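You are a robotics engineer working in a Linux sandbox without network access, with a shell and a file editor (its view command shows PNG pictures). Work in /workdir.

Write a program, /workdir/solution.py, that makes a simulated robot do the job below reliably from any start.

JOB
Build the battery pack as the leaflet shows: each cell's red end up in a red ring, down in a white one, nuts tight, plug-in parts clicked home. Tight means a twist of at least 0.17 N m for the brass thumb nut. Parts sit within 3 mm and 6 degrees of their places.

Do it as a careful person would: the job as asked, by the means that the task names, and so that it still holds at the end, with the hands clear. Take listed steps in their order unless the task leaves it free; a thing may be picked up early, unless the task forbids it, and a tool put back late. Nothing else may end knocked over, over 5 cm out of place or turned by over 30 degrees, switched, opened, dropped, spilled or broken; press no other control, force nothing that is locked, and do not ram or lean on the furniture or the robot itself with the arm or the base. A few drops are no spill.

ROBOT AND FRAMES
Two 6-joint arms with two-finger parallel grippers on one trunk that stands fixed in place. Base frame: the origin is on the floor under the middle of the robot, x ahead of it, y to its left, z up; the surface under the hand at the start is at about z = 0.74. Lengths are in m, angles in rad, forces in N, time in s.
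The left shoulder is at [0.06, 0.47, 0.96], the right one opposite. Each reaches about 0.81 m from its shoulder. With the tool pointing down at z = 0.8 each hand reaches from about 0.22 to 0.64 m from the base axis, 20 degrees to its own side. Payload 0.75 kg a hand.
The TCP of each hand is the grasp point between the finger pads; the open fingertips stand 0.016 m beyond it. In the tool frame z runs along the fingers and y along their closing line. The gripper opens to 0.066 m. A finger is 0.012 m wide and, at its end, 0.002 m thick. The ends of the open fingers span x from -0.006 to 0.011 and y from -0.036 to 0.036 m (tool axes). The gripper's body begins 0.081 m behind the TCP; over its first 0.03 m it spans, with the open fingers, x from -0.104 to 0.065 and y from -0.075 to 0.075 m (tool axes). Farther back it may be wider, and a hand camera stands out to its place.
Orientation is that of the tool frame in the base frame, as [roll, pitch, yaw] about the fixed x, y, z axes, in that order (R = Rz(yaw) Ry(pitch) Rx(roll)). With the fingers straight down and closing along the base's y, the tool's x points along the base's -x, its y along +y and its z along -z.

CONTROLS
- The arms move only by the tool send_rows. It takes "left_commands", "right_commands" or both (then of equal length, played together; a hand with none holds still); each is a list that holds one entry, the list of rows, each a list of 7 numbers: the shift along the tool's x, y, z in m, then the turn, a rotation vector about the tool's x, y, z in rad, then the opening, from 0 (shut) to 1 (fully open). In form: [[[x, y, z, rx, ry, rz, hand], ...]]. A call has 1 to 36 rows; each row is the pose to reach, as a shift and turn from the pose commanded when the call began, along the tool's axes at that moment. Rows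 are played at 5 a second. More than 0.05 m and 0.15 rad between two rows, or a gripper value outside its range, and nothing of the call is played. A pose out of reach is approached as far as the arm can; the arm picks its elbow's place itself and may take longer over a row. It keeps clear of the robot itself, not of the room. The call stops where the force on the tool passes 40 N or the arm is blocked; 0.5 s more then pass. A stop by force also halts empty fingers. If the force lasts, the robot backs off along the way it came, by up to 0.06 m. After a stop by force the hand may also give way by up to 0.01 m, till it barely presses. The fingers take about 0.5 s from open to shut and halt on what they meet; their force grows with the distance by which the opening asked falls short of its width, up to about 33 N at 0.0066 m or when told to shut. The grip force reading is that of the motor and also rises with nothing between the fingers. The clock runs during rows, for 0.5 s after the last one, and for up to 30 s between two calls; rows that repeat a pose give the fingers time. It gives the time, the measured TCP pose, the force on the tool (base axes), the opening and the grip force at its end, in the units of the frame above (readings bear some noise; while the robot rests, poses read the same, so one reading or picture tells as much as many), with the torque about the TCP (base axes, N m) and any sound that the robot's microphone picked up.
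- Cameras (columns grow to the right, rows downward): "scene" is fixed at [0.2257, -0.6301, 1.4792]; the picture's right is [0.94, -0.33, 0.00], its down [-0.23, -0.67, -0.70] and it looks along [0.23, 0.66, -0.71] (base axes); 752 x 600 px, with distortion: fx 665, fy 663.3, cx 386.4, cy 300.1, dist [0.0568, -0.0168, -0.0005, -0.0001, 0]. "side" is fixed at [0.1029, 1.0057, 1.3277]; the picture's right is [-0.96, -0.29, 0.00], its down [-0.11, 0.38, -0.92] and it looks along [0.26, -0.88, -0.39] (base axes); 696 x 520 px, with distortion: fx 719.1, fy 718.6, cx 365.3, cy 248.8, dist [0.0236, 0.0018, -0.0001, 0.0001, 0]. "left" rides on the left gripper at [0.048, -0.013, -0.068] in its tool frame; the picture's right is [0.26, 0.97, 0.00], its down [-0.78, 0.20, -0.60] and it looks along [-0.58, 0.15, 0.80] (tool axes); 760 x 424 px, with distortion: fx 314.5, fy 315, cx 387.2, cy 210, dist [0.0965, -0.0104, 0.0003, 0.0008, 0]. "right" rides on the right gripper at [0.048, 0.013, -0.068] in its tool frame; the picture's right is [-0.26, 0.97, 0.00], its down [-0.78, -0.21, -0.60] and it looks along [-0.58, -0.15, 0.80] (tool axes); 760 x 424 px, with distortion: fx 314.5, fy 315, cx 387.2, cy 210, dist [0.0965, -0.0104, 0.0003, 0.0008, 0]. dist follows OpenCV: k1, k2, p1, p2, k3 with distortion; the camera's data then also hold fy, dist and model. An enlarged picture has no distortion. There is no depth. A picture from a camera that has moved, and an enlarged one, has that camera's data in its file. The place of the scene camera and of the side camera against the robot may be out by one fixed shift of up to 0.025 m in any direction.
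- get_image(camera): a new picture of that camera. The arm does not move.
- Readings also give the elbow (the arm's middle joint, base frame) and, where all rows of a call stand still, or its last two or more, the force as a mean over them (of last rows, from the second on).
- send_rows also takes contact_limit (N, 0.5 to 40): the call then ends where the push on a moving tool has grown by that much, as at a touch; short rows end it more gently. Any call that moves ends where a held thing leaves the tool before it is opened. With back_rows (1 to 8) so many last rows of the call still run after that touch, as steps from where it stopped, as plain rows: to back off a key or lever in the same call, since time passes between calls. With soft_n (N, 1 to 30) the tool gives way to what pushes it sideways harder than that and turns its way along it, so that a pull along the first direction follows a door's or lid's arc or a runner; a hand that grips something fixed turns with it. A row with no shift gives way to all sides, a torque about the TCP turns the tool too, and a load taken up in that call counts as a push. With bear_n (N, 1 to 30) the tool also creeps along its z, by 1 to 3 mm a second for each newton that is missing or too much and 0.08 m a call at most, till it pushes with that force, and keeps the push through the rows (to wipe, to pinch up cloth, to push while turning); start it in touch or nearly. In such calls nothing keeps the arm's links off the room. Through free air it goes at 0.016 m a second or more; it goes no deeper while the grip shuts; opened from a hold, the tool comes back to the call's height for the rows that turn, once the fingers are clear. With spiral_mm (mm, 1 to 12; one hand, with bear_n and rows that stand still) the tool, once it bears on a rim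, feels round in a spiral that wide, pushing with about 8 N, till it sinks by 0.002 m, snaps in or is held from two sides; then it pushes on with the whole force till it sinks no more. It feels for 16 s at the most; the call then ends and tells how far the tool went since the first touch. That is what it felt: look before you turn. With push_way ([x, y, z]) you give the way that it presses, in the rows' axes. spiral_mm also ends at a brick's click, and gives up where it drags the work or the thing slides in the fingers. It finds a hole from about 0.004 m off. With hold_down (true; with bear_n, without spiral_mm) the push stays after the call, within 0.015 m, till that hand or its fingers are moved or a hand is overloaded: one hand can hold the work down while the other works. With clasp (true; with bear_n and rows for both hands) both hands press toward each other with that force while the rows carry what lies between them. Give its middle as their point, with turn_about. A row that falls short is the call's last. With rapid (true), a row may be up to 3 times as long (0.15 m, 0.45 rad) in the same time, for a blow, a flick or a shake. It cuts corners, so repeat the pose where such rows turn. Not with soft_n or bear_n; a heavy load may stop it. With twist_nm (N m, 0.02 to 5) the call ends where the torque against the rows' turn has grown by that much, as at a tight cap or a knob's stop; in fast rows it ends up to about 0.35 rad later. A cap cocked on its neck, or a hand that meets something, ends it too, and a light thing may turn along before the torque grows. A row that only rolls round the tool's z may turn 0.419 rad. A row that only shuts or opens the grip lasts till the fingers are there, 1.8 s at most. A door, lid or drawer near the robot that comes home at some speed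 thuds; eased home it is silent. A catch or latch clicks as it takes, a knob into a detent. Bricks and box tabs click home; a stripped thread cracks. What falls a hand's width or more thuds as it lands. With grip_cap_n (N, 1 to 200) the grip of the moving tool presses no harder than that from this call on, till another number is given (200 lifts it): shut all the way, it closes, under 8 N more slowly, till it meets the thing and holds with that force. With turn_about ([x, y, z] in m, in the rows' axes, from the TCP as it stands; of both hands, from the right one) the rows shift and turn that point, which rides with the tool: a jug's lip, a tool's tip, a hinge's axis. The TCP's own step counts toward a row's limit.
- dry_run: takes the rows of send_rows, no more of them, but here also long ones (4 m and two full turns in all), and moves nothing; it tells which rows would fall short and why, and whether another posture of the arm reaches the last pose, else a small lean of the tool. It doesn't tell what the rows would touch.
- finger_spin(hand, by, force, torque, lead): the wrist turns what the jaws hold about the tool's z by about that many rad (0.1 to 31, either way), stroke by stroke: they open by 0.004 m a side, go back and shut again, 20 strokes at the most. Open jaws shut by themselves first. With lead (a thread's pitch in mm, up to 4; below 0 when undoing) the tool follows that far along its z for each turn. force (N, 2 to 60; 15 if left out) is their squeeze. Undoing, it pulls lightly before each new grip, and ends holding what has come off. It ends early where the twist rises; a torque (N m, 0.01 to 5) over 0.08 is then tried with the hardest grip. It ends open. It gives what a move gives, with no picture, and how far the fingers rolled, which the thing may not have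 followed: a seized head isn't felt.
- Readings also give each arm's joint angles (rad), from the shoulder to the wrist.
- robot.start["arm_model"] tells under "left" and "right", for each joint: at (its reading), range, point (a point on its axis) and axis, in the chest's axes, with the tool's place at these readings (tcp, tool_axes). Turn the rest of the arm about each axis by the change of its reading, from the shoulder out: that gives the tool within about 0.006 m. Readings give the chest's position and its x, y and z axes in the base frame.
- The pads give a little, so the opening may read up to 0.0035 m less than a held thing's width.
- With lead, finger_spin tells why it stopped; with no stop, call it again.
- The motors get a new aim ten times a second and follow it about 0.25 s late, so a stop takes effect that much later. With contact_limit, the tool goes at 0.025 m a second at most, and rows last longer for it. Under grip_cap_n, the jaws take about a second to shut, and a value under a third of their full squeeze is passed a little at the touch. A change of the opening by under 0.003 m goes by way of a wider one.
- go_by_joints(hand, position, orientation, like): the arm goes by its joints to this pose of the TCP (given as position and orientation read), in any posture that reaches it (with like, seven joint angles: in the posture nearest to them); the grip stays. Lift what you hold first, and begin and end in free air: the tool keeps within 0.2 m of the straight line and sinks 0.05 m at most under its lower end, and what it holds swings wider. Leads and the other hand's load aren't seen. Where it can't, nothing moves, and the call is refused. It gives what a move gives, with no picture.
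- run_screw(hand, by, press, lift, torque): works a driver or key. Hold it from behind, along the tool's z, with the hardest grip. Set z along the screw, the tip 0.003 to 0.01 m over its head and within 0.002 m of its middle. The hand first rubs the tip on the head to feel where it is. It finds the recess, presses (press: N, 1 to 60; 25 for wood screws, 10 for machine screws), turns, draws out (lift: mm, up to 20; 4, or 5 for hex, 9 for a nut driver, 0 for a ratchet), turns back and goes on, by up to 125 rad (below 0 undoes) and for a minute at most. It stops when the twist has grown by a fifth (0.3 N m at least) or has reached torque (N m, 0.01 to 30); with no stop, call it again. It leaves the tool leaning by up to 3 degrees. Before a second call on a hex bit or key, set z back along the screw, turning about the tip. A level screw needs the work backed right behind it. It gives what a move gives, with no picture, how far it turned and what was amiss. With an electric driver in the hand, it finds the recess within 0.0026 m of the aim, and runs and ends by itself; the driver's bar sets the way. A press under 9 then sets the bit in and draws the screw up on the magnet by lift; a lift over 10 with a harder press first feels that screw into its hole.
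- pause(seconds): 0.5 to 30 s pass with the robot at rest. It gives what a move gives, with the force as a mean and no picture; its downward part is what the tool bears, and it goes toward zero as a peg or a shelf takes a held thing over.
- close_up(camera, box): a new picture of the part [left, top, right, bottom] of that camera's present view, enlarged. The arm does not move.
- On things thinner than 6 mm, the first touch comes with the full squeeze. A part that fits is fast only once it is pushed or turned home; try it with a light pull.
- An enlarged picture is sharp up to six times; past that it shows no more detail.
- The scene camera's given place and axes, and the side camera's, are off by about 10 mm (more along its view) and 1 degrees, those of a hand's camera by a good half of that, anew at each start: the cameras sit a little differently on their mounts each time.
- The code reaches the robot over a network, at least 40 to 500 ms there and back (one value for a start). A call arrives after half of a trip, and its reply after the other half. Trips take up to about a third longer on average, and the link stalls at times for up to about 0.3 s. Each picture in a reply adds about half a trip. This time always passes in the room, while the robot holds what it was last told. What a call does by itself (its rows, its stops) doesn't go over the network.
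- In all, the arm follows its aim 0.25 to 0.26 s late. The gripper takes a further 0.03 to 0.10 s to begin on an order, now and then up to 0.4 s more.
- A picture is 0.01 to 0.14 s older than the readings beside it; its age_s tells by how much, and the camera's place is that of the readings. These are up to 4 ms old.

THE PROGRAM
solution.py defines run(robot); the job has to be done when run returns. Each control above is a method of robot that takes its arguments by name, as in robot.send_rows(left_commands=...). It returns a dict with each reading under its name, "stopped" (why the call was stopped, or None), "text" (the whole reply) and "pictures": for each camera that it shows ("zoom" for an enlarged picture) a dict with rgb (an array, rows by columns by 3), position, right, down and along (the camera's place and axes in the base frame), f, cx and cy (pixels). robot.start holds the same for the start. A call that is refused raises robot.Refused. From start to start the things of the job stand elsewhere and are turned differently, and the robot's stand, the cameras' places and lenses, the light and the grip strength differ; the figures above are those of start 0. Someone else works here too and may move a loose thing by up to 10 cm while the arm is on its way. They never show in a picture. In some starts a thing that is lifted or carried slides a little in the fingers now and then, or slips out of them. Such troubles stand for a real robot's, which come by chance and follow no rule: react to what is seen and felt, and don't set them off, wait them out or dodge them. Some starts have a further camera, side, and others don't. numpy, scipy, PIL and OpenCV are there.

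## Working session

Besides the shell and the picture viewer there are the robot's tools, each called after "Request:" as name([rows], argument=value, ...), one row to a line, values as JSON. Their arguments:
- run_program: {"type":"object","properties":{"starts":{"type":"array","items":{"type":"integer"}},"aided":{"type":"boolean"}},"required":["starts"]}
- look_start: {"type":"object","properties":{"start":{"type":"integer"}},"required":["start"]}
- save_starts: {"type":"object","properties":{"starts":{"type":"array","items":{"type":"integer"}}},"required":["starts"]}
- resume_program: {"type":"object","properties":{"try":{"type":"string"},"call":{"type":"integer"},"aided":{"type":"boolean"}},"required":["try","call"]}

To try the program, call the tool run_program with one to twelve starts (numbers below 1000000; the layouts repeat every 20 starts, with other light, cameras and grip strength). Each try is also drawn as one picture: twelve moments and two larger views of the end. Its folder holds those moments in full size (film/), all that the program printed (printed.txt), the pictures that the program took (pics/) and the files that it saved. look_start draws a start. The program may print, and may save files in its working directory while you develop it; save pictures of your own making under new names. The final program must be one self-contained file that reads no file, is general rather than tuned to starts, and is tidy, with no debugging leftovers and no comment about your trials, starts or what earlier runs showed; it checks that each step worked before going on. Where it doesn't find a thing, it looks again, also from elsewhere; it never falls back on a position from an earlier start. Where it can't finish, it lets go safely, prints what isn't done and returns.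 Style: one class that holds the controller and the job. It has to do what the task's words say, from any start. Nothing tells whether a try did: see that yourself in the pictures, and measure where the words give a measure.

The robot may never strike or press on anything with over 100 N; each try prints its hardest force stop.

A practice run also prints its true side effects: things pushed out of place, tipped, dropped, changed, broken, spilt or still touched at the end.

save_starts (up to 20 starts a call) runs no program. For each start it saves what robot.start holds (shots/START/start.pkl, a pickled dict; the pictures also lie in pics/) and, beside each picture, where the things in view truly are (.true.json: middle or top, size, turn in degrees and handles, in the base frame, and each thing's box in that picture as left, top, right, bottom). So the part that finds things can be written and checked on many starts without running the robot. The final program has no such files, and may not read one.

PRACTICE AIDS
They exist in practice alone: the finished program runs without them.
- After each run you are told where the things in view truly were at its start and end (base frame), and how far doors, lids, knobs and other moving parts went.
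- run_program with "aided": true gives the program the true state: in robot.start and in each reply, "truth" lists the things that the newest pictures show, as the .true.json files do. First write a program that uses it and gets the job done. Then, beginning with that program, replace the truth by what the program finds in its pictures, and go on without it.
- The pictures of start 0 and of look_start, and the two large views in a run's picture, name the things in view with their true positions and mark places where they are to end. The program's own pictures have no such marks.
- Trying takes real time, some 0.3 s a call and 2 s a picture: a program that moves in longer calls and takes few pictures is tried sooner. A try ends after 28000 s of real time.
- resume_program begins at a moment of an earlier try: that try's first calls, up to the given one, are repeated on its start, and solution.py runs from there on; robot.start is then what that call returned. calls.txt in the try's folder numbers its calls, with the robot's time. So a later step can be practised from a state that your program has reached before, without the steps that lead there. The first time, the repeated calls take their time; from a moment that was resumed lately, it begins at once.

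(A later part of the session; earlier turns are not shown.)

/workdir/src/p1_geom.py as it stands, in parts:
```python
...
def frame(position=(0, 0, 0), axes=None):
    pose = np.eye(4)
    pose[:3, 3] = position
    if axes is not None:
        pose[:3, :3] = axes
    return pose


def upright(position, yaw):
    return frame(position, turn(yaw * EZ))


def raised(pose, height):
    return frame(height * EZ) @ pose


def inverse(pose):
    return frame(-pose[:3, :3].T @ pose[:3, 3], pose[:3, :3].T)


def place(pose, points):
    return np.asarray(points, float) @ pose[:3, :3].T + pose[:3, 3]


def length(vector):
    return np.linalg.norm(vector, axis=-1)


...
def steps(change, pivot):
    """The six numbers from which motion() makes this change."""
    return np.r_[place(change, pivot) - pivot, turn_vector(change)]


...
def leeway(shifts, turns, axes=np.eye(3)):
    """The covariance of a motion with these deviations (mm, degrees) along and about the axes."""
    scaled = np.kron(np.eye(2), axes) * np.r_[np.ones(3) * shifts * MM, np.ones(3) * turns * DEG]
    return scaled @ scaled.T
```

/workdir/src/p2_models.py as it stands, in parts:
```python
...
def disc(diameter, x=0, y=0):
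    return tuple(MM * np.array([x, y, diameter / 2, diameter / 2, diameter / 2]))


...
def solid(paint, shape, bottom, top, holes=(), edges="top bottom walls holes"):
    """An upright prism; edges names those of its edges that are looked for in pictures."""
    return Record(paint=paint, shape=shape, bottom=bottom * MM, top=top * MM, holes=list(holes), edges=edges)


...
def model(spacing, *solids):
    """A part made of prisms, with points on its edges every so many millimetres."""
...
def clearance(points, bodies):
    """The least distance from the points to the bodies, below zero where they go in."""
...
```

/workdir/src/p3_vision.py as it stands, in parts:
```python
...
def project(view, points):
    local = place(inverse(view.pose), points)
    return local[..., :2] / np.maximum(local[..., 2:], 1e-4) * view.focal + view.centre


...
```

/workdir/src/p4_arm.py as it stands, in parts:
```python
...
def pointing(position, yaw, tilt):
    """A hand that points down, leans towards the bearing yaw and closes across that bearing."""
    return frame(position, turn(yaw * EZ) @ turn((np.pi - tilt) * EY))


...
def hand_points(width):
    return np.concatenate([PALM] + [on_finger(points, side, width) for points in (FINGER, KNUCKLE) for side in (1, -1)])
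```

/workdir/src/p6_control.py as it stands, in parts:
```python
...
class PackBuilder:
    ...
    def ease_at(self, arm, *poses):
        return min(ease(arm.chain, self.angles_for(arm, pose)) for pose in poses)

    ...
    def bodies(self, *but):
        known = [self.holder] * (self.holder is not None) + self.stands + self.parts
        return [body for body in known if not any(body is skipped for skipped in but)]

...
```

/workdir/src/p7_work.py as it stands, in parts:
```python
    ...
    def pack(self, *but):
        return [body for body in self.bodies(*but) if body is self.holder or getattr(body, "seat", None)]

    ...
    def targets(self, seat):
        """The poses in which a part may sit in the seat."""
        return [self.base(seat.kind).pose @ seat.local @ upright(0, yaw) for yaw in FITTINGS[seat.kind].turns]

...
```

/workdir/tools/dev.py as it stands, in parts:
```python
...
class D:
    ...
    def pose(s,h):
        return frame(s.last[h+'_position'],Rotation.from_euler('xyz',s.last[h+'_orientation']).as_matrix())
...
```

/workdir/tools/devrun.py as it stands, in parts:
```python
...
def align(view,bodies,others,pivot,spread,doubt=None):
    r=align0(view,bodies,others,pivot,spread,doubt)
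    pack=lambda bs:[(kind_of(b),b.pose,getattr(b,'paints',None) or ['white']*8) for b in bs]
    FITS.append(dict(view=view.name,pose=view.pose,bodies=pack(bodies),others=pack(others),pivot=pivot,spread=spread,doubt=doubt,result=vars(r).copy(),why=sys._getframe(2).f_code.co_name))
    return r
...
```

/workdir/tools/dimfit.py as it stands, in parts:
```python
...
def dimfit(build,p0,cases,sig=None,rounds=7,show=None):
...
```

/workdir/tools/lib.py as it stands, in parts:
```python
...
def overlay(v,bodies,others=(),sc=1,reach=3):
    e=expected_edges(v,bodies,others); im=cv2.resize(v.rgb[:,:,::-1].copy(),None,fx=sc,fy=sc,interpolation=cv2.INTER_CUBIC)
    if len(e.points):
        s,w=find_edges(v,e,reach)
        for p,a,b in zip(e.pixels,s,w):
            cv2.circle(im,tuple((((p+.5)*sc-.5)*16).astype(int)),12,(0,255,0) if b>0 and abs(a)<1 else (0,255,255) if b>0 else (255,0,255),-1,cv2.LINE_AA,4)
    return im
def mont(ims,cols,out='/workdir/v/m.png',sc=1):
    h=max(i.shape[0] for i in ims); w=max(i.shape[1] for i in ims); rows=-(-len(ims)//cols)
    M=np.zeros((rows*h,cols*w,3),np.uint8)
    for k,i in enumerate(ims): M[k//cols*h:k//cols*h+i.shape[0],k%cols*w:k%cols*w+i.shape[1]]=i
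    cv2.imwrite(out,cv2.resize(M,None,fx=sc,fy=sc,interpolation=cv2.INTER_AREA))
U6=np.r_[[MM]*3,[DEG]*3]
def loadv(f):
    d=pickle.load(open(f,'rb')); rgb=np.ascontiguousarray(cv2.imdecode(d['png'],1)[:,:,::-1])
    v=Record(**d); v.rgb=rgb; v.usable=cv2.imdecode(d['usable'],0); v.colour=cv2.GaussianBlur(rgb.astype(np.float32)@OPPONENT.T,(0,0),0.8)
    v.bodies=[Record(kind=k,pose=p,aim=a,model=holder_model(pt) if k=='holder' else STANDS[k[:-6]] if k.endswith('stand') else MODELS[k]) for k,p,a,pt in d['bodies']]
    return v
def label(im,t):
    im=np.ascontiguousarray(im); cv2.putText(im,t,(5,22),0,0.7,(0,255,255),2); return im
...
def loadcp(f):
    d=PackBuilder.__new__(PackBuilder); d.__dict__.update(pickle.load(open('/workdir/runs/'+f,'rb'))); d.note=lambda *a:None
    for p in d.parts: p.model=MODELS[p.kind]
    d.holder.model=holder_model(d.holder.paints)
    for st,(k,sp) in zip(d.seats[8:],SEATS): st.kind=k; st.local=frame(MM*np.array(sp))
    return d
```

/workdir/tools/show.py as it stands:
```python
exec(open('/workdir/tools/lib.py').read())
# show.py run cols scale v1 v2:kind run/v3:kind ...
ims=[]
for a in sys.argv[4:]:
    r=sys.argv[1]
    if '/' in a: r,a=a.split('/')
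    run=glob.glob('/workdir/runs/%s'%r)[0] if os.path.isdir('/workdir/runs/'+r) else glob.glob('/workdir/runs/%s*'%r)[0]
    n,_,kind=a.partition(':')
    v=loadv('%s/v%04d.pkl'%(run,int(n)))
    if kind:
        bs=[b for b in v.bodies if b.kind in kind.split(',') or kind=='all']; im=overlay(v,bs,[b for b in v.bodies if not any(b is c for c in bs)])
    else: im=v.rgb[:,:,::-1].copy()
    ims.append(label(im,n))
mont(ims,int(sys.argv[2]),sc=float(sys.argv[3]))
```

```bash
cd /workdir; cat runs/019_start4/log.txt | cut -c1-260 | tail -90; ls runs/019_start4 | head -50; ls v pics old
```

```text
522 t906 resumed /workdir/runs/018_start4/cp_seat11.pkl
522 t906 hold nut left 0.31 23.6 27.0 135.0 [ 0.  0. 10.]
525 t915 fit v0525 nut 0.62 59 [-0.1 -0.3 -0.1  0.2  0.6  0. ] [0.2 0.2 0.2 0.5 0.5 8. ]
526 t917   step left 16.72 [-0.2 -1.2 14.3  0.   0.1 -0.4] [-10.7, 8.6, 2.4]
527 t918   step left 7.86 [ 0.8 -0.6  7.3  0.1  0.  -0. ] [-8.8, 6.9, 3.8]
528 t919   step left 6.0 [ 1.6 -1.1  3.   0.1 -0.1  0.1] [-3.9, 4.0, 2.6]
529 t920   step left 2.99 [ 1.1 -1.4 -1.  -0.2 -0.1  0.2] [-2.8, 1.9, 2.8]
530 t922 gripped nut 22.6
533 t928 fit v0533 nut 1.0 64 [-0.9 -0.3  0.1  0.3  1.2  0. ] [0.2 0.1 0.1 0.3 0.2 1.5]
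533 t928 grip [5.8 0.1 1.6] [-27.1  -0.3 -50.5]
533 t928 pack v0533 0.83 88 [0.8 0.5 0.3 0.  0.1 0. ] [0.1 0.  0.1 0.2 0.1 0.1]
533 t928 pack v0533 0.0 0 [0. 0. 0. 0. 0. 0.] [0.5 0.5 0.3 0.1 0.1 0.3]
534 t929   step left 10.47 [-1.   2.2  2.5  0.6  0.3 -0. ] [14.5, -17.1, -0.6]
535 t930   step left 2.55 [-0.1  0.6  3.2  0.1  0.1  0. ] [4.3, -5.3, -2.0]
536 t932   step left 3.17 [ 0.4 -0.7  0.6 -0.3 -0.2 -0.4] [12.5, -14.7, 0.1]
537 t932 fit v0537 nut 0.98 63 [ 0.   0.  -0.   0.1 -0.  -0. ] [0.2 0.1 0.1 0.3 0.2 1.5]
537 t932 grip [5.8 0.2 1.6] [-27.1  -0.3 -50.5]
537 t932 pack v0537 0.79 90 [ 0.7  0.6 -0.1 -0.   0.1 -0. ] [0.1 0.  0.1 0.1 0.1 0.1]
537 t932 pack v0537 0.0 0 [0. 0. 0. 0. 0. 0.] [0.5 0.5 0.3 0.1 0.1 0.3]
538 t934   step left 7.29 [ 0.1 -0.5  6.7  0.  -0.1  0.3] [-5.9, 7.9, 1.2]
539 t935   step left 3.69 [ 0.1 -0.3  3.5  0.1  0.   0.2] [1.2, 0.2, 2.4]
540 t936   step left 2.5 [ 0.5 -0.7  2.3  0.  -0.1  0.3] [1.5, -0.5, 3.0]
541 t937   step left 2.3 [ 0.2 -0.4  0.5  0.2  0.   0.1] [0.3, -2.5, 3.6]
542 t938   step left 4.12 [ 0.  -0.4  6.   0.4 -0.1 -0. ] [1.0, -2.4, 8.8]
543 t939   step left 3.29 [ 0.3 -0.4  5.9  0.5 -0.4 -0.1] [0.3, -4.2, 13.7]
544 t940   step left 3.23 [ 0.4 -0.5  5.8  0.3 -0.5 -0.4] [0.1, -3.6, 14.9]
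544 t940 CHECKPOINT onstud time 940.5 real 52 cpu 2
545 t942 turn yaw -41.96 nut [ 0.7 -0.7  5.5] F [5.1, -6.7, 5.9] M [0.39, 0.06, 0.0] Mz 0.12 w 22.6 gf 22.8 lead [  4.1 -18.2  -1.   -9.7  -3.    3.5]
546 t944 turn yaw -81.94 nut [ 0.6 -1.   5.4] F [-14.5, 11.7, 6.4] M [0.05, -0.35, 0.05] Mz 0.12 w 22.6 gf 23.1 lead [  1.2   6.8 -23.2   5.8   6.8  -9.3]
547 t946 open yaw -82.42 nut [ 1.3 -1.  -1.2] F [6.2, -5.2, 1.4] M [0.15, 0.07, -0.08] Mz 0.05 w 32.5 gf 0.3 lead [  1.7 -16.5 -10.6  -2.2   3.1  -1.8]
549 t949 back yaw -1.59 nut [-0.5  2.   0.1] F [-11.0, 14.1, -0.3] M [-0.23, -0.03, -0.1] Mz -0.02 w 32.5 gf 0.1 lead [ -2.2   1.9 -38.7  -0.3  17.8   4.1]
551 t951 shut yaw -1.15 nut [-1.6  0.4  0.5] F [2.6, -4.7, 0.2] M [0.24, -0.05, 0.11] Mz 0.01 w 22.6 gf 23.4 lead [  2.2 -16.8 -17.4  -1.3   5.1   5.1]
552 t953 turn yaw -41.29 nut [-0.9  0.8  0.1] F [10.9, -10.8, -1.2] M [0.28, 0.13, 0.01] Mz 0.05 w 22.6 gf 23.1 lead [  0.5 -34.9 -13.4  -5.6  -0.3   2.8]
553 t955 turn yaw -82.47 nut [-0.6  0.9  0.3] F [-15.0, 11.7, 0.4] M [-0.03, -0.38, 0.11] Mz 0.07 w 22.6 gf 23.4 lead [  0.6 -13.1 -24.7 -11.7   3.3  -2.5]
554 t957 open yaw -82.75 nut [-0.  -1.3  5.8] F [-13.7, 10.6, -0.3] M [-0.16, -0.13, 0.07] Mz -0.01 w 32.5 gf 0.2 lead [ -0.6 -10.4 -13.8   0.1   2.2   3.9]
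556 t960 back yaw -0.94 nut [ 0.  -0.3 10.9] F [-10.7, 13.4, -0.4] M [-0.2, -0.03, -0.08] Mz -0.02 w 32.5 gf 0.0 lead [ -2.4  -5.3 -23.    4.    5.3  -6.5]
557 t961   step left 4.0 [-0.3 -0.7 -1.2  0.   0.3  0.3] [-6.2, 6.9, 2.2]
559 t963 shut yaw -0.02 nut [-0.6  0.2  4.5] F [-0.6, 0.7, -1.9] M [0.04, 0.03, 0.02] Mz 0.0 w 22.6 gf 22.8 lead [ -0.7 -24.4  -9.9   1.4  -2.5   7.6]
560 t965 turn yaw -40.89 nut [-0.6  0.1  4. ] F [11.6, -12.1, -1.1] M [0.24, 0.13, 0.04] Mz 0.01 w 22.6 gf 22.6 lead [  2.9 -38.7  -0.5  -7.5  -7.1   9.2]
561 t967 turn yaw -81.7 nut [-0.9 -0.1  4.4] F [-13.2, 10.6, -0.3] M [-0.04, -0.33, 0.13] Mz 0.03 w 22.6 gf 22.8 lead [  2.8 -12.5 -20.1  -7.6   3.4   2.2]
562 t968 open yaw -82.34 nut [-2.   1.   3.9] F [-8.0, 6.0, -2.7] M [-0.13, -0.08, 0.09] Mz -0.05 w 32.5 gf 0.0 lead [ -0.4 -20.3 -16.8  -1.5  -0.8  -0.5]
564 t972 back yaw -1.63 nut [ 0.4  0.2 13.5] F [-10.9, 14.0, -0.1] M [-0.2, -0.05, -0.1] Mz -0.0 w 32.5 gf 0.1 lead [ -4.   -5.5 -20.6  10.5   5.4  -6.4]
565 t973   step left 4.25 [-0.7  0.9  0.6  0.3 -0.2  0.1] [3.3, -5.0, 3.1]
567 t975 shut yaw -0.35 nut [-2.1  1.   6.5] F [-1.7, 1.5, -1.1] M [0.13, 0.13, 0.13] Mz -0.05 w 22.9 gf 23.3 lead [  0.4 -21.8 -13.6   4.2  -3.9   3.2]
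568 t977 turn yaw -40.76 nut [1.7 1.7 6.2] F [8.5, -8.4, 0.8] M [0.39, 0.12, 0.04] Mz 0.07 w 22.9 gf 23.6 lead [ -0.5 -32.3  -8.  -12.8  -5.7   7.5]
569 t979 turn yaw -81.84 nut [2.2 1.4 6.4] F [-13.8, 10.5, -0.6] M [0.0, -0.38, 0.07] Mz 0.11 w 22.9 gf 22.7 lead [ -4.   -8.8 -25.3  -2.1   4.9 -11.1]
570 t980 open yaw -81.78 nut [ 2.9 -0.3  9.5] F [3.5, -3.1, -0.9] M [0.06, -0.06, 0.01] Mz 0.02 w 32.9 gf 0.1 lead [  1.  -15.9 -19.2  -2.    7.7  -2.1]
572 t984 back yaw -2.03 nut [ 1.  -0.7 14.1] F [-9.2, 10.8, 0.1] M [-0.12, 0.02, -0.03] Mz -0.03 w 32.9 gf 0.0 lead [ -2.6  -1.7 -28.8   2.6  11.9   6.3]
573 t985   step left 4.59 [ 0.5  0.   2.2  0.1  0.2 -0.2] [-2.7, 2.4, 1.8]
574 t986   step left 2.21 [-0.5  0.9 -1.6  0.4  0.4 -0.2] [3.4, -2.8, 2.6]
576 t988 shut yaw -0.75 nut [-0.3  1.1  4.1] F [1.7, -0.5, -0.8] M [-0.05, -0.09, -0.08] Mz 0.05 w 22.6 gf 23.9 lead [ -2.7 -22.3 -14.5   1.4   3.   -1.2]
577 t990 turn yaw -40.62 nut [1.  2.6 3.9] F [9.2, -9.1, 0.8] M [0.39, 0.11, 0.05] Mz 0.06 w 22.6 gf 23.0 lead [ -3.2 -32.5 -12.8  -8.    0.7   4.2]
578 t992 turn yaw -80.89 nut [1.9 3.3 4. ] F [-12.8, 10.6, -0.4] M [-0.02, -0.3, 0.07] Mz 0.07 w 22.6 gf 22.7 lead [ -5.8  -6.  -33.7  -3.6  12.   -6.1]
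579 t993 open yaw -80.66 nut [2.2 2.7 2.6] F [11.1, -8.3, 0.6] M [0.18, 0.11, -0.07] Mz 0.03 w 32.5 gf 0.3 lead [ -1.2 -22.2 -17.4   1.3   8.4  -5. ]
581 t996 back yaw -1.54 nut [ 0.4 -0.7 13.2] F [-10.8, 14.8, -1.1] M [-0.22, -0.05, -0.08] Mz -0.03 w 32.5 gf 0.0 lead [ -1.7  -2.9 -28.5  -1.1  10.7   3. ]
582 t998   step left 4.08 [-0.8 -0.5  0.1 -0.1 -0.1  0.1] [2.3, -3.1, 3.1]
584 t999 shut yaw -1.05 nut [-0.3  0.8  5.4] F [6.9, -8.6, 0.8] M [0.23, 0.02, 0.13] Mz -0.01 w 22.6 gf 23.2 lead [ -0.8 -20.6 -18.8  -3.4   5.8   9.9]
585 t1001 turn yaw -41.5 nut [0.7 2.6 5.1] F [5.5, -5.5, -0.9] M [0.3, -0.08, 0.05] Mz 0.08 w 22.6 gf 23.0 lead [ -3.1 -30.5 -13.4  -0.1  -0.6  -6. ]
586 t1003 turn yaw -81.45 nut [2.5 3.2 5.2] F [-14.0, 10.9, -0.6] M [-0.12, -0.31, 0.13] Mz 0.02 w 22.6 gf 22.9 lead [ -4.3 -10.3 -22.7  -9.3   3.1  -0.7]
587 t1005 open yaw -82.0 nut [1.8 2.9 6. ] F [1.7, -0.6, 0.0] M [0.17, 0.11, -0.09] Mz 0.04 w 32.5 gf 0.0 lead [  0.5 -18.8 -18.3  -0.5   3.4  -0.1]
589 t1008 back yaw -1.06 nut [-0.1  0.3 13.4] F [-12.0, 15.9, -1.3] M [-0.21, -0.07, -0.07] Mz -0.04 w 32.5 gf 0.1 lead [ -1.4  -6.1 -20.7   4.1   1.5  -4.4]
590 t1009   step left 4.19 [-0.9  0.9  0.3  0.   0.2 -0. ] [-6.6, 9.0, 0.8]
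592 t1011 shut yaw -0.91 nut [-1.5  0.8  6.1] F [-4.5, 7.2, 0.3] M [-0.1, -0.24, -0.11] Mz 0.05 w 22.6 gf 23.5 lead [  0.2 -17.3 -25.5   1.8   7.2   4.5]
595 t1015 CHECKPOINT end time 1015.1 real 209 cpu 3
all.py
calls.txt
cp_end.pkl
cp_onstud.pkl
film
film.png
fits.pkl
log.txt
pics
printed.txt
solution.py
src
trace.pkl
v0525.pkl
v0533.pkl
v0537.pkl
v0548.pkl
v0550.pkl
v0555.pkl
v0558.pkl
v0563.pkl
v0566.pkl
v0571.pkl
v0575.pkl
v0580.pkl
v0583.pkl
v0588.pkl
v0591.pkl
v0595.pkl
old:
p1_geom.py
p2_models.py
p3_vision.py
p4_arm.py

pics:

v:
all_a.png
all_b.png
cal.pkl
cal1.txt
cams.pkl
dims.pkl
fv.pkl
m.png
m2.png
```

View /workdir/start0/pics/000_scene.png

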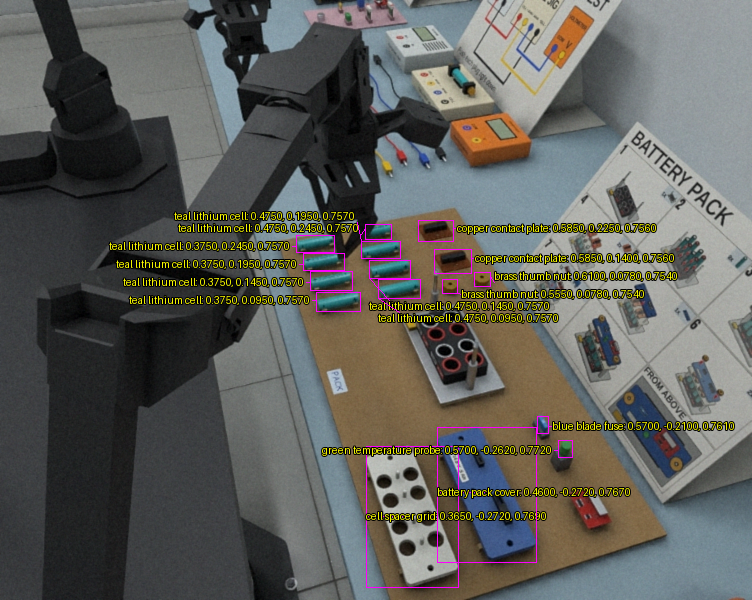

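```bash
cd /workdir; python3 tools/show.py 019 3 0.6 533 537 548 550 558 566 575 591 595; cat runs/019_start4/printed.txt | head -30
```

```text
(no output)
```

View /workdir/v/m.png

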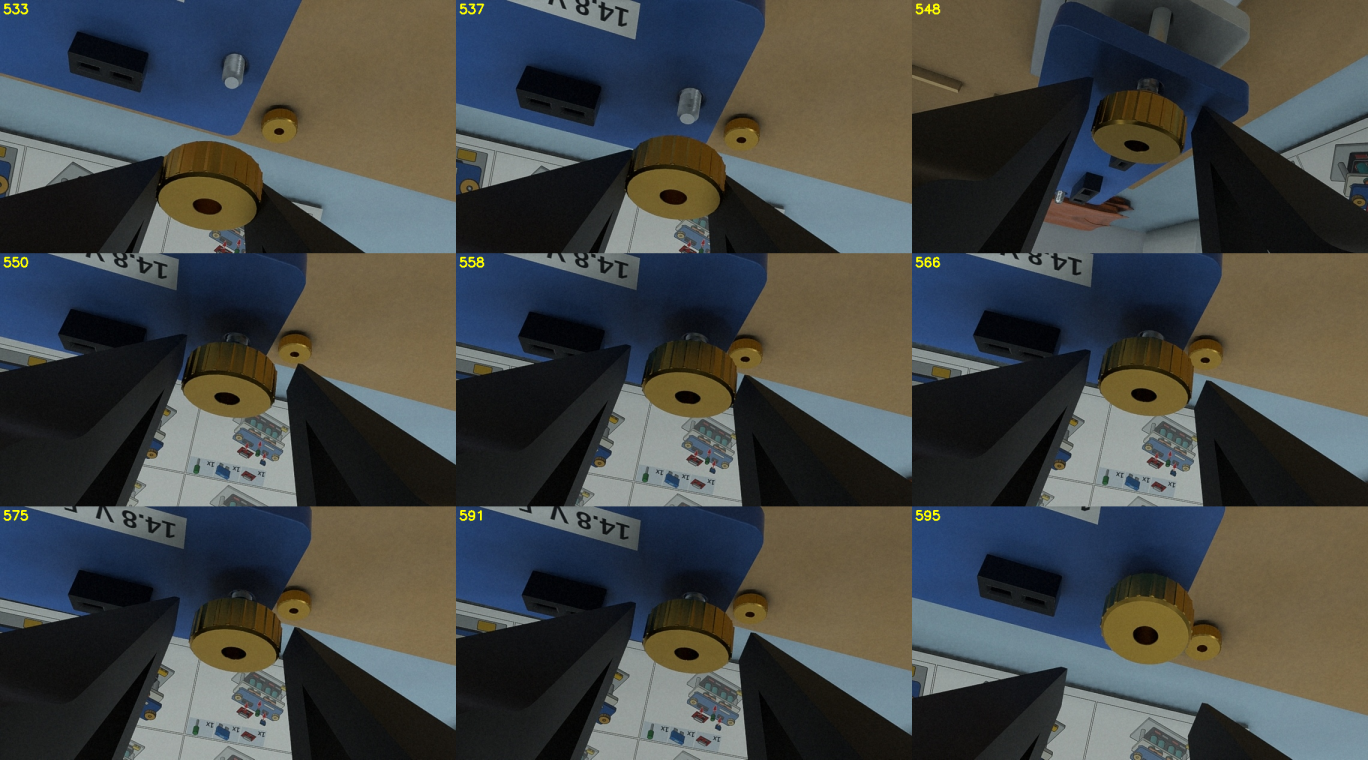

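```bash
cd /workdir; cat > tools/t.py <<'E'
exec(open('/workdir/tools/lib.py').read())
ims=[]
for n in (548,550,555,558,563,566,571,575,580,583,588,591,595):
    v=loadv('runs/019_start4/v%04d.pkl'%n)
    cover=[b for b in v.bodies if b.kind=='cover'][0]; holder=v.bodies[0]
    nuts=[b for b in v.bodies if b.kind=='nut']; nut=max(nuts,key=lambda b:b.pose[2,3])
    seat=holder.pose@frame(MM*np.array([-72,0,98]))
    nut.pose=raised(seat,5.5*MM)
    group=[b for b in v.bodies if b.kind in('holder','cover','grid')]
    r=align(v,group+[nut],[],seat[:3,3],leeway(2,.3),(4*MM,0*EZ))
    for b in group+[nut]: b.pose=r.change@b.pose
    r1=align(v,[cover],group[:1]+[nut],seat[:3,3],leeway(1,.2))
    cover.pose=r1.change@cover.pose
    r2=align(v,[nut],[cover],seat[:3,3],leeway((1,1,2),1))
    nut.pose=r2.change@nut.pose
    print(n,round(r.share,2),steps(r.change,seat[:3,3])/U6,'cover',round(r1.share,2),round(r1.count),'nut',round(r2.share,2),round(r2.count),'rel',(inverse(cover.pose)@nut.pose)[:3,3]/MM-(-72,0,8),np.sqrt(np.diag(r1.spread))[:3]/MM,np.sqrt(np.diag(r2.spread))[:3]/MM)
    ims.append(label(overlay(v,[cover,nut],[]),str(n)))
mont(ims[::2],3,sc=.6)
E
python3 tools/t.py
```

```text
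548 0.58 [ 0.68 -1.49  0.11  0.03  0.3   0.01] cover 0.65 125 nut 0.62 57 rel [ 1.16 -0.17  6.03] [0.06 0.15 0.13] [0.14 0.31 0.14]
550 0.6 [0.34 0.16 0.73 0.24 0.33 0.05] cover 0.65 46 nut 0.74 69 rel [-0.49  0.12  5.89] [0.13 0.04 0.11] [0.29 0.11 0.14]
555 0.65 [ 0.23 -0.38 -0.15  0.02  0.04  0.61] cover 0.73 158 nut 0.67 62 rel [ 0.31 -0.43  5.7 ] [0.05 0.13 0.12] [0.12 0.29 0.16]
558 0.63 [ 0.43  0.49  0.25 -0.04  0.08  0.38] cover 0.73 56 nut 0.64 57 rel [-0.57  1.1   5.06] [0.12 0.03 0.1 ] [0.44 0.11 0.22]
563 0.68 [-0.47  0.42 -0.05 -0.01  0.03  0.82] cover 0.74 170 nut 0.71 63 rel [ 0.04 -0.27  5.59] [0.05 0.14 0.13] [0.14 0.3  0.16]
566 0.63 [-0.15  0.58 -0.12 -0.24  0.07  0.47] cover 0.69 53 nut 0.7 65 rel [-0.52  0.52  5.21] [0.14 0.04 0.1 ] [0.37 0.11 0.19]
571 0.66 [ 1.88  1.34 -0.01 -0.05  0.03  0.13] cover 0.73 162 nut 0.58 54 rel [0.74 0.25 5.03] [0.05 0.12 0.12] [0.13 0.3  0.17]
575 0.62 [ 1.97  1.79  0.11 -0.27 -0.05  0.04] cover 0.7 56 nut 0.74 69 rel [-0.2   0.54  5.26] [0.11 0.04 0.11] [0.32 0.12 0.17]
580 0.68 [ 2.17  1.53 -0.19 -0.06  0.02  0.02] cover 0.71 146 nut 0.69 64 rel [0.76 0.36 4.95] [0.06 0.14 0.12] [0.14 0.32 0.16]
583 0.66 [ 2.53  1.9  -0.33 -0.28  0.21 -0.03] cover 0.72 60 nut 0.71 64 rel [-0.28  0.91  4.94] [0.11 0.03 0.1 ] [0.35 0.12 0.19]
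588 0.67 [ 2.79  0.9  -0.24 -0.06  0.03 -0.12] cover 0.74 156 nut 0.7 64 rel [0.28 0.34 4.91] [0.05 0.14 0.13] [0.14 0.32 0.18]
591 0.71 [ 2.82  1.04 -0.1  -0.33  0.23 -0.22] cover 0.66 57 nut 0.77 71 rel [-0.35  0.81  4.88] [0.12 0.04 0.11] [0.33 0.12 0.18]
595 0.66 [ 2.45  1.38 -0.01 -0.07  0.06  0.04] cover 0.86 73 nut 0.62 59 rel [-0.24 -0.03  5.01] [0.14 0.04 0.14] [0.29 0.14 0.24]
```

View /workdir/v/m.png

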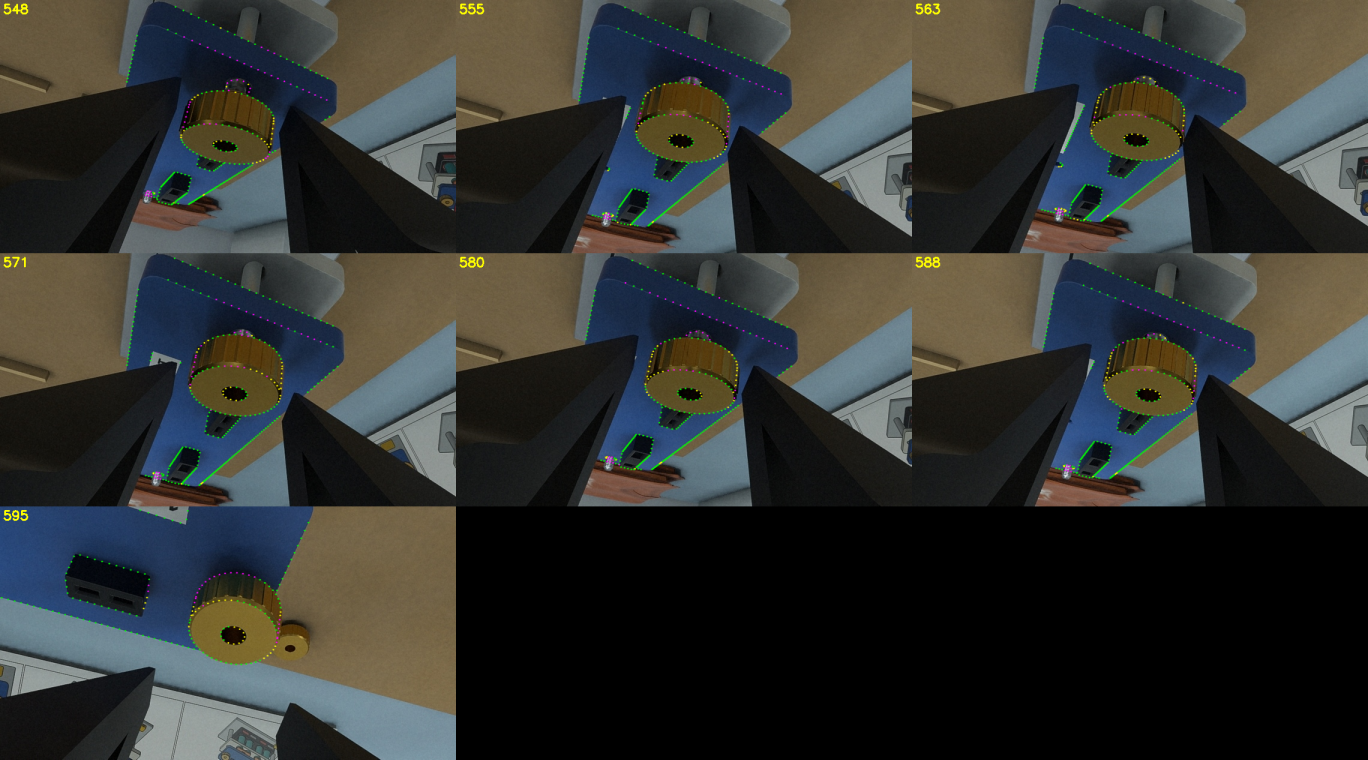

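```bash
cd /workdir; cat tools/dimfit.py; python3 - <<'E'
exec(open('/workdir/tools/lib.py').read())
ims=[]
for n in (533,548,583,525):
    v=loadv('runs/019_start4/v%04d.pkl'%n)
    nut=max([b for b in v.bodies if b.kind=='nut'],key=lambda b:b.pose[2,3]-(n==525)*length(project(v,b.pose[:3,3])-(380,212)))
    c=project(v,place(nut.pose,[0,0,.007])).astype(int)
    x0,y0=max(c[0]-130,0),max(c[1]-120,0)
    ims.append(cv2.resize(v.rgb[y0:y0+230,x0:x0+260,::-1],None,fx=2.6,fy=2.6,interpolation=cv2.INTER_CUBIC))
mont(ims,2)
E
```

```text
# joint fit of model dimensions; cases: (view, body pose, spread about the body's origin, others)
def dimfit(build,p0,cases,sig=None,rounds=7,show=None):
    names=list(p0); p=np.array([p0[k] for k in names],float); P0=p.copy(); n=len(p)
    sig=np.array([(sig or {}).get(k,1.5) for k in names])
    mk=lambda q:build(**dict(zip(names,q)))
    poses=[c[1].copy() for c in cases]
    for it in range(rounds):
        m=mk(p); ms=[mk(p+1e-4*e) for e in np.eye(n)]
        N=n+6*len(cases); H=np.zeros((N,N)); g=np.zeros(N); H[:n,:n]=np.diag(sig**-2.); g[:n]=-(p-P0)/sig**2; shares=[]
        for i,(v,T0,spread,others) in enumerate(cases):
            T=poses[i]; b=Record(model=m,pose=T); sl=slice(n+6*i,n+6*i+6)
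            B=np.linalg.inv(spread); H[sl,sl]+=B; g[sl]-=B@offset(T0,T)
            e=expected_edges(v,[b],others)
            if len(e.points)<10: continue
            reach=[10,8,6,4,3,3,3,3,3,3][it]
            s,w=find_edges(v,e,reach); shares.append((w*(abs(s)<1)).mean()); w=w/(1+(s/(.5*reach))**2)
            eye=place(inverse(T),v.pose[:3,3]); c0=contours(m,eye)[0]
            J=np.zeros((len(s),N))
            for k,mm in enumerate(ms):
                c1=contours(mm,eye)[0]
                if len(c1)==len(c0): J[:,k]=((project(v,place(T,c1[e.index]))-e.pixels)*e.normals).sum(1)/1e-4
            J[:,sl]=pixel_rates(v,e.points,e.normals,T[:3,3]); t=1/(.25*(1+w.sum()/25))
            H+=t*J.T@(J*w[:,None]); g+=t*J.T@(w*s)
        d=np.linalg.solve(H,g); p+=d[:n]
        poses=[motion(d[n+6*i:n+6*i+6],T[:3,3])@T for i,T in enumerate(poses)]
    C=np.sqrt(np.diag(np.linalg.inv(H)))
    print(', '.join('%s=%.2f(%.2f)'%x for x in zip(names,p,C))); print('shares',np.array(shares))
    for c,T in zip(cases,poses): print(offset(c[1],T)/U6)
    if show: mont([overlay(c[0],[Record(model=mk(p),pose=T)],c[3]) for c,T in zip(cases,poses)],show[0],sc=show[1])
    return poses
def onholder(v):
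    "correct the view's pose by the holder"
    h=v.bodies[0]; r=align(v,[h],v.bodies[1:],h.pose[:3,3],leeway(2,.4),(4*MM,0*EZ))
    print('holder',round(r.share,2),steps(r.change,h.pose[:3,3])/U6)
    v.pose=inverse(r.change)@v.pose; v.hand=inverse(r.change)@v.hand; return r
```

View /workdir/v/m.png

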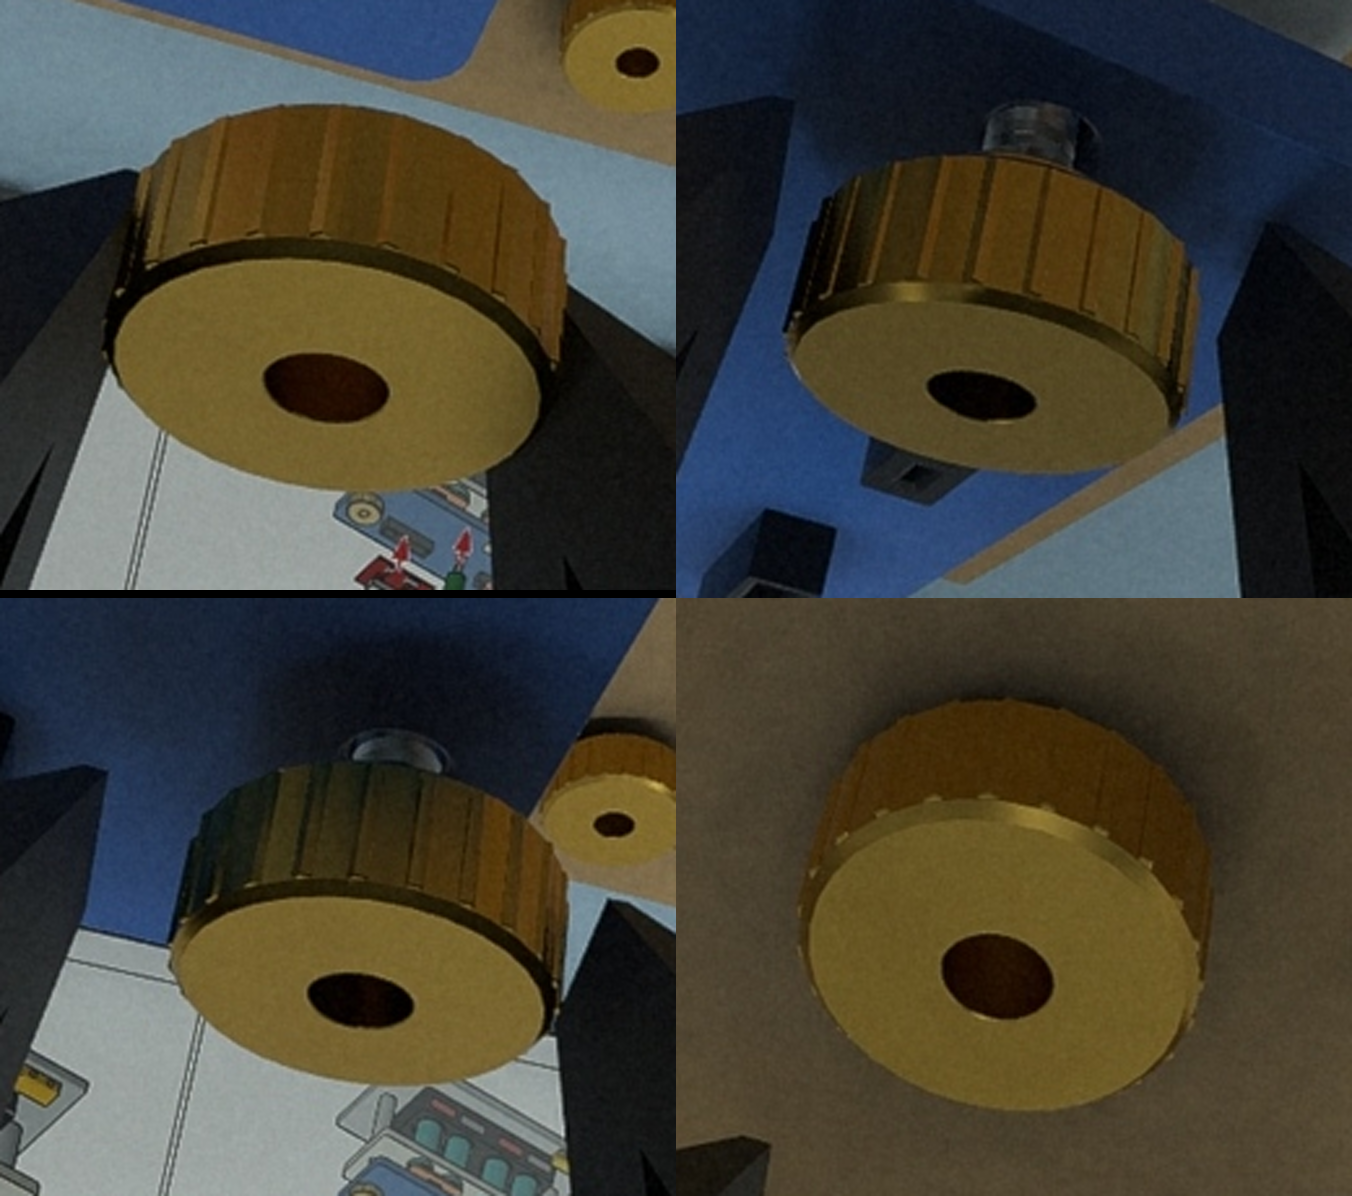

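```bash
cd /workdir; cat > tools/t.py <<'E'
exec(open('/workdir/tools/lib.py').read()); exec(open('/workdir/tools/dimfit.py').read())
def build(D,d,b,h):
    return model(1.5, solid("brass", disc(D), b, 12,edges="bottom walls"), solid("brass", disc(d), 12, 13, [disc(h)],edges="top holes"))
cases=[]
for n in (533,537,548,550,555,558,563,566,571,575,580,583,588,591,595):
    v=loadv('runs/019_start4/v%04d.pkl'%n)
    cover=[b for b in v.bodies if b.kind=='cover'][0]; holder=v.bodies[0]
    nuts=[b for b in v.bodies if b.kind=='nut']; nut=max(nuts,key=lambda b:b.pose[2,3])
    if n>540:
        seat=holder.pose@frame(MM*np.array([-72,0,98]))
        nut.pose=raised(seat,5.5*MM)
        group=[b for b in v.bodies if b.kind in('holder','cover','grid')]
        r=align(v,group+[nut],[],seat[:3,3],leeway(2,.3),(4*MM,0*EZ))
        for b in group+[nut]: b.pose=r.change@b.pose
        r1=align(v,group,[nut],seat[:3,3],leeway(1,.2))
        T=r1.change@cover.pose@frame(MM*np.array([-72,0,8+np.interp(n,[545,595],[5.7,4.6])]))
        cases.append((v,T,leeway((.25,.25,.5),.5),[cover]))
    else: cases.append((v,nut.pose,leeway(1.5,1.5),[]))
dimfit(build,dict(D=24,d=22,b=3,h=6.4),cases,show=(4,.45))
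E
python3 tools/t.py
cat > tools/t2.py <<'E'
exec(open('/workdir/tools/lib.py').read())
d=loadcp('018_start4/cp_seat11.pkl')
print(d.left.chain.limits/DEG, d.left.chain.links)
for k in (12,13):
    T=d.targets(d.seats[k])[0]; T=upright(T[:3,3],0)
    for arm in d.arms:
        for tilt in range(-45,61,5):
            s=''
            for yaw in range(180,-180,-5):
                h=T@pointing([0,0,.0105],yaw*DEG,tilt*DEG)@frame(PAD*EZ)
                e=d.ease_at(arm,h,raised(h,10*MM))
                m=clearance(place(h,hand_points(.032)),d.pack()) if e>.1 else 0
                s+='.' if e<.1 else 'x' if m<.001 else '#' if e>.2 else '+'
            if '#' in s: print(k,arm.side[0],'%3d'%tilt,s)
E
python3 tools/t2.py
```

```text
D=24.15(0.04), d=22.85(0.04), b=3.00(1.50), h=6.60(0.04)
shares [0.59 0.67 0.48 0.58 0.52 0.6  0.56 0.6  0.47 0.65 0.57 0.61 0.58 0.57 0.55]
[ 2.41  0.08 -2.27  0.74 -1.8   0.02]
[ 3.44  0.35 -2.27  0.55 -2.99  0.01]
[-0.53 -0.32  0.16  0.51 -0.24 -0.  ]
[-0.02  0.37 -0.22  0.05  0.01 -0.  ]
[-0.45 -0.28 -0.3   0.18 -0.11 -0.  ]
[-0.29  0.39 -0.2   0.07  0.2  -0.  ]
[-0.35 -0.14 -0.32  0.16  0.02 -0.  ]
[-0.34  0.48 -0.12  0.2   0.23 -0.  ]
[ 0.06 -0.14 -0.24  0.39  0.03 -0.  ]
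[ 0.19  0.03 -0.15  0.17  0.65 -0.  ]
[ 0.06 -0.14 -0.23  0.31  0.3   0.  ]
[ 0.07  0.08 -0.04  0.11  0.35 -0.  ]
[ 0.29  0.01 -0.25  0.37  0.11 -0.  ]
[ 0.14  0.15 -0.03  0.16  0.35 -0.  ]
[ 0.38  0.07 -0.25 -0.19  0.47  0.  ]
[[-175.02 -182.77   -9.22 -174.97 -105.04 -175.06]
 [ 174.98   -8.77  166.78  175.03  125.96  174.94]] [0.31 0.3  0.2 ]
12 l -45 ####++........+#######+.............................................+###
12 l -40 #####++.....++########+.............................................+###
12 l -35 ########..+###########...............................................###
12 l -30 ########...##########+...............................................+##
12 l -25 #######+...+########+.................................................+#
12 l -20 +######+...+######+.....................................................
12 l -15 ...+++#+...+#+++........................................................
12 l  20 .....................................++#############++..................
12 l  25 ...................................+###################+................
12 l  30 ..................................+######################...............
12 l  35 .................................+#######################+..............
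12 l  40 .................................#########++...++#########+.............
12 l  45 ................................+########+.......++#######+.............
12 l  50 ................................+#######+.........+#######+.............
12 l  55 ................................+#######+.........+#######+.............
12 l  60 ................................+#######+.........+#######+.............
12 r -45 ##.................................................xxxxxxxx........+####
12 r -40 #+..................................................+######++....++#####
12 r -35 +....................................................+#######+..+#######
12 r -30 ......................................................+######+..+######+
12 r -25 ........................................................+####+...+###+..
12 r  25 .....................++########++.......................................
12 r  30 ...................+##############+.....................................
12 r  35 .................+##################+...................................
12 r  40 ................+#######++++++#######+..................................
12 r  45 ................######+........+#####+..................................
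12 r  50 ...............xxxxx#x.........++#####+.................................
12 r  55 ...............xxxxxxx..........+#####+.................................
12 r  60 ...............xxxxxxx..........+#####+.................................
13 r -45 ##xxxxxxxxxx..................................+###########++..........+#
13 r -40 ##xxxxxxxxxx..................................+############+..........+#
13 r -35 ##xxxxxxxxxx..................................#############++........+x#
13 r -30 ##xxxxxxxxx#+................................+###############+++..+++#x#
13 r -25 x#xxxxxxxxx#+................................+#################+..+#####
13 r -20 x#xxxxxxxxx##+..............................+##################+...####x
13 r -15 x#xxxxxxx#####+............................x###################....+###x
13 r -10 x#xxxxxxx######++........................xx###################+....+###x
13 r  -5 xxxxxxxxx##########++++++++....+++xxxxxxxxx###################+....+###x
13 r   0 xxxxxxxxx#########################xxxxxxxxxx##################+....+###x
13 r   5 xxxxxxxx###########################xxxx#xxxx##################+....++##x
13 r  10 ...x++xx##########################xxx#xxxxxx########+++.................
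13 r  15 ......xx##########################xxx#xxxxxx######++....................
13 r  20 ........+#########################xxx#xxxxxx#####+......................
13 r  25 ........+###########################x#xxxxxxxx###+......................
13 r  30 .........+################++++++##x###xxxxxxxx##+.......................
13 r  35 .........+##############++......++x####xxxxxxx##........................
13 r  40 ..........#############+..........+####xxxxxxxx#........................
13 r  45 ..........+############+..........+####xxxxxxxxx........................
13 r  50 ..........+############+..........+####xxxxxxxxx........................
13 r  55 ...........+###########+..........+###xxxxxxxxx.........................
13 r  60 ...........+##########+............###xxxxxxxxx.........................
```

View /workdir/v/m.png

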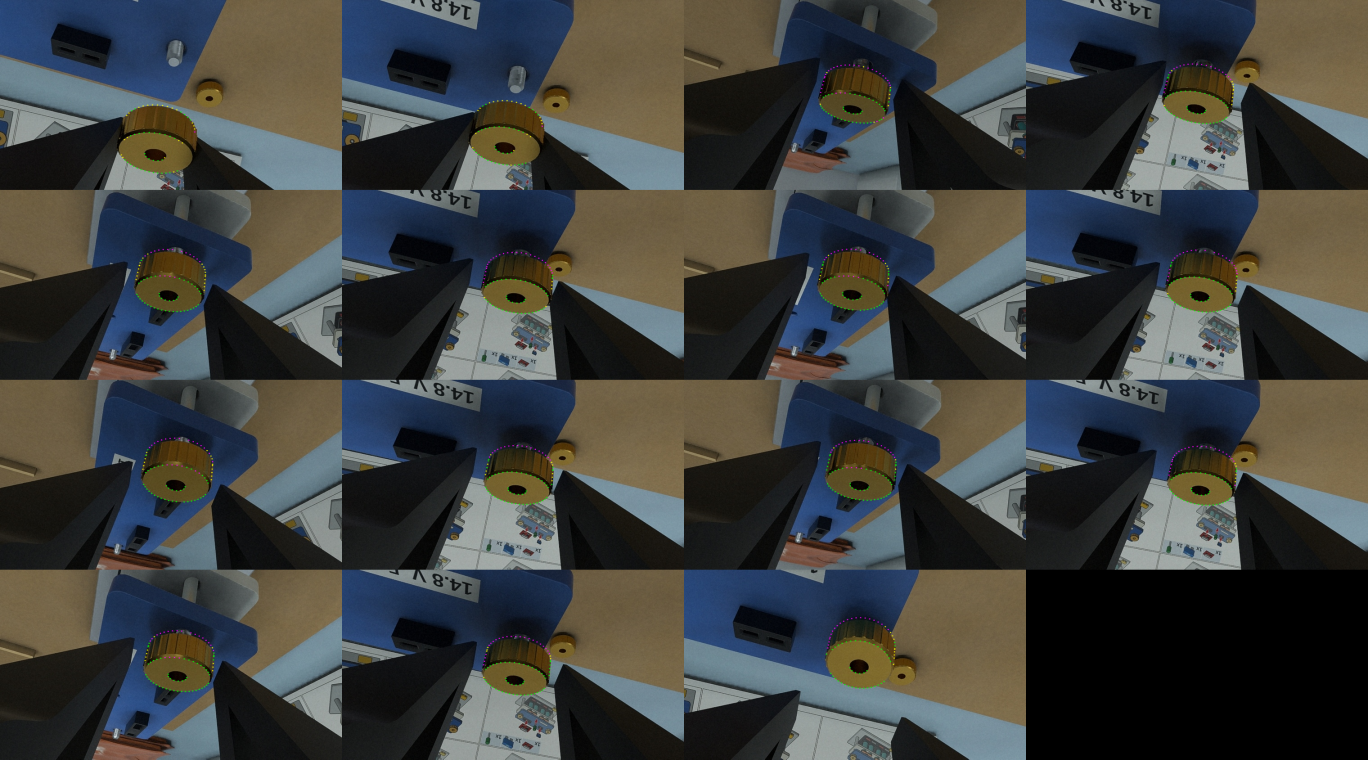

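```bash
cd /workdir; python3 - <<'E'
import json,glob
t=json.load(open(sorted(glob.glob('shots/0/pics/*.true.json'))[0]))
seen=set()
for f in glob.glob('shots/0/pics/*.true.json'):
    t=json.load(open(f))
    for x in (t if isinstance(t,list) else t.get('things',t)):
        if x['name'] not in seen: seen.add(x['name']); print({k:v for k,v in x.items() if k!='box'})
E
sed -i 's/dict(D=24,d=22,b=3,h=6.4)/dict(D=24.1,d=22.5,b=3.9,h=6.5)/' tools/t.py; python3 tools/t.py
```

```text
{'name': 'teal lithium cell', 'centre': [0.375, 0.245, 0.757], 'size': [0.018, 0.018, 0.065], 'yaw': 90.0, 'tilt': 90, 'foot_top_z': [0.748, 0.766]}
{'name': 'cell spacer grid', 'centre': [0.365, -0.272, 0.769], 'size': [0.164, 0.059, 0.022], 'yaw': -90.0, 'tilt': 0, 'foot_top_z': [0.758, 0.78]}
{'name': 'copper contact plate', 'centre': [0.585, 0.225, 0.756], 'size': [0.044, 0.052, 0.015], 'yaw': -90.0, 'tilt': 0, 'foot_top_z': [0.748, 0.763]}
{'name': 'battery pack cover', 'centre': [0.46, -0.272, 0.767], 'size': [0.164, 0.059, 0.017], 'yaw': -90.0, 'tilt': 0, 'foot_top_z': [0.758, 0.775]}
{'name': 'brass thumb nut', 'centre': [0.555, 0.078, 0.754], 'size': [0.024, 0.024, 0.013], 'yaw': 90.0, 'tilt': 0, 'foot_top_z': [0.748, 0.761]}
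{'name': 'green temperature probe', 'centre': [0.57, -0.262, 0.772], 'size': [0.013, 0.013, 0.044], 'yaw': -90.0, 'tilt': 0, 'foot_top_z': [0.75, 0.794]}
{'name': 'blue blade fuse', 'centre': [0.57, -0.21, 0.761], 'size': [0.019, 0.005, 0.019], 'yaw': -90.0, 'tilt': 0, 'foot_top_z': [0.752, 0.771]}
D=24.56(0.04), d=22.69(0.04), b=4.38(0.03), h=6.60(0.04)
shares [0.98 1.   0.63 0.75 0.77 0.67 0.67 0.7  0.67 0.76 0.71 0.7  0.73 0.72 0.33]
[-0.87 -0.37 -0.52  0.31 -0.43  0.01]
[ 0.2  -0.11 -0.62 -0.02 -1.63  0.  ]
[-0.58 -0.4   0.14  0.22 -0.22 -0.  ]
[-0.09  0.35 -0.17  0.06 -0.21 -0.  ]
[-0.54  0.1  -0.07  0.07 -0.2   0.  ]
[-0.28  0.39 -0.18  0.09 -0.08  0.  ]
[-0.38  0.01 -0.22 -0.12 -0.12  0.  ]
[-0.27  0.44 -0.13  0.15 -0.09  0.  ]
[ 0.01  0.04 -0.11  0.11 -0.01 -0.  ]
[ 0.14  0.09 -0.11  0.31  0.45 -0.  ]
[ 0.15 -0.07 -0.19  0.06 -0.01 -0.  ]
[ 0.17  0.06 -0.07  0.07  0.04 -0.  ]
[ 0.28 -0.04 -0.26 -0.    0.04 -0.  ]
[ 0.23  0.11 -0.04  0.11  0.04 -0.  ]
[-0.29  0.02  0.35  2.04 -1.1  -0.  ]
```

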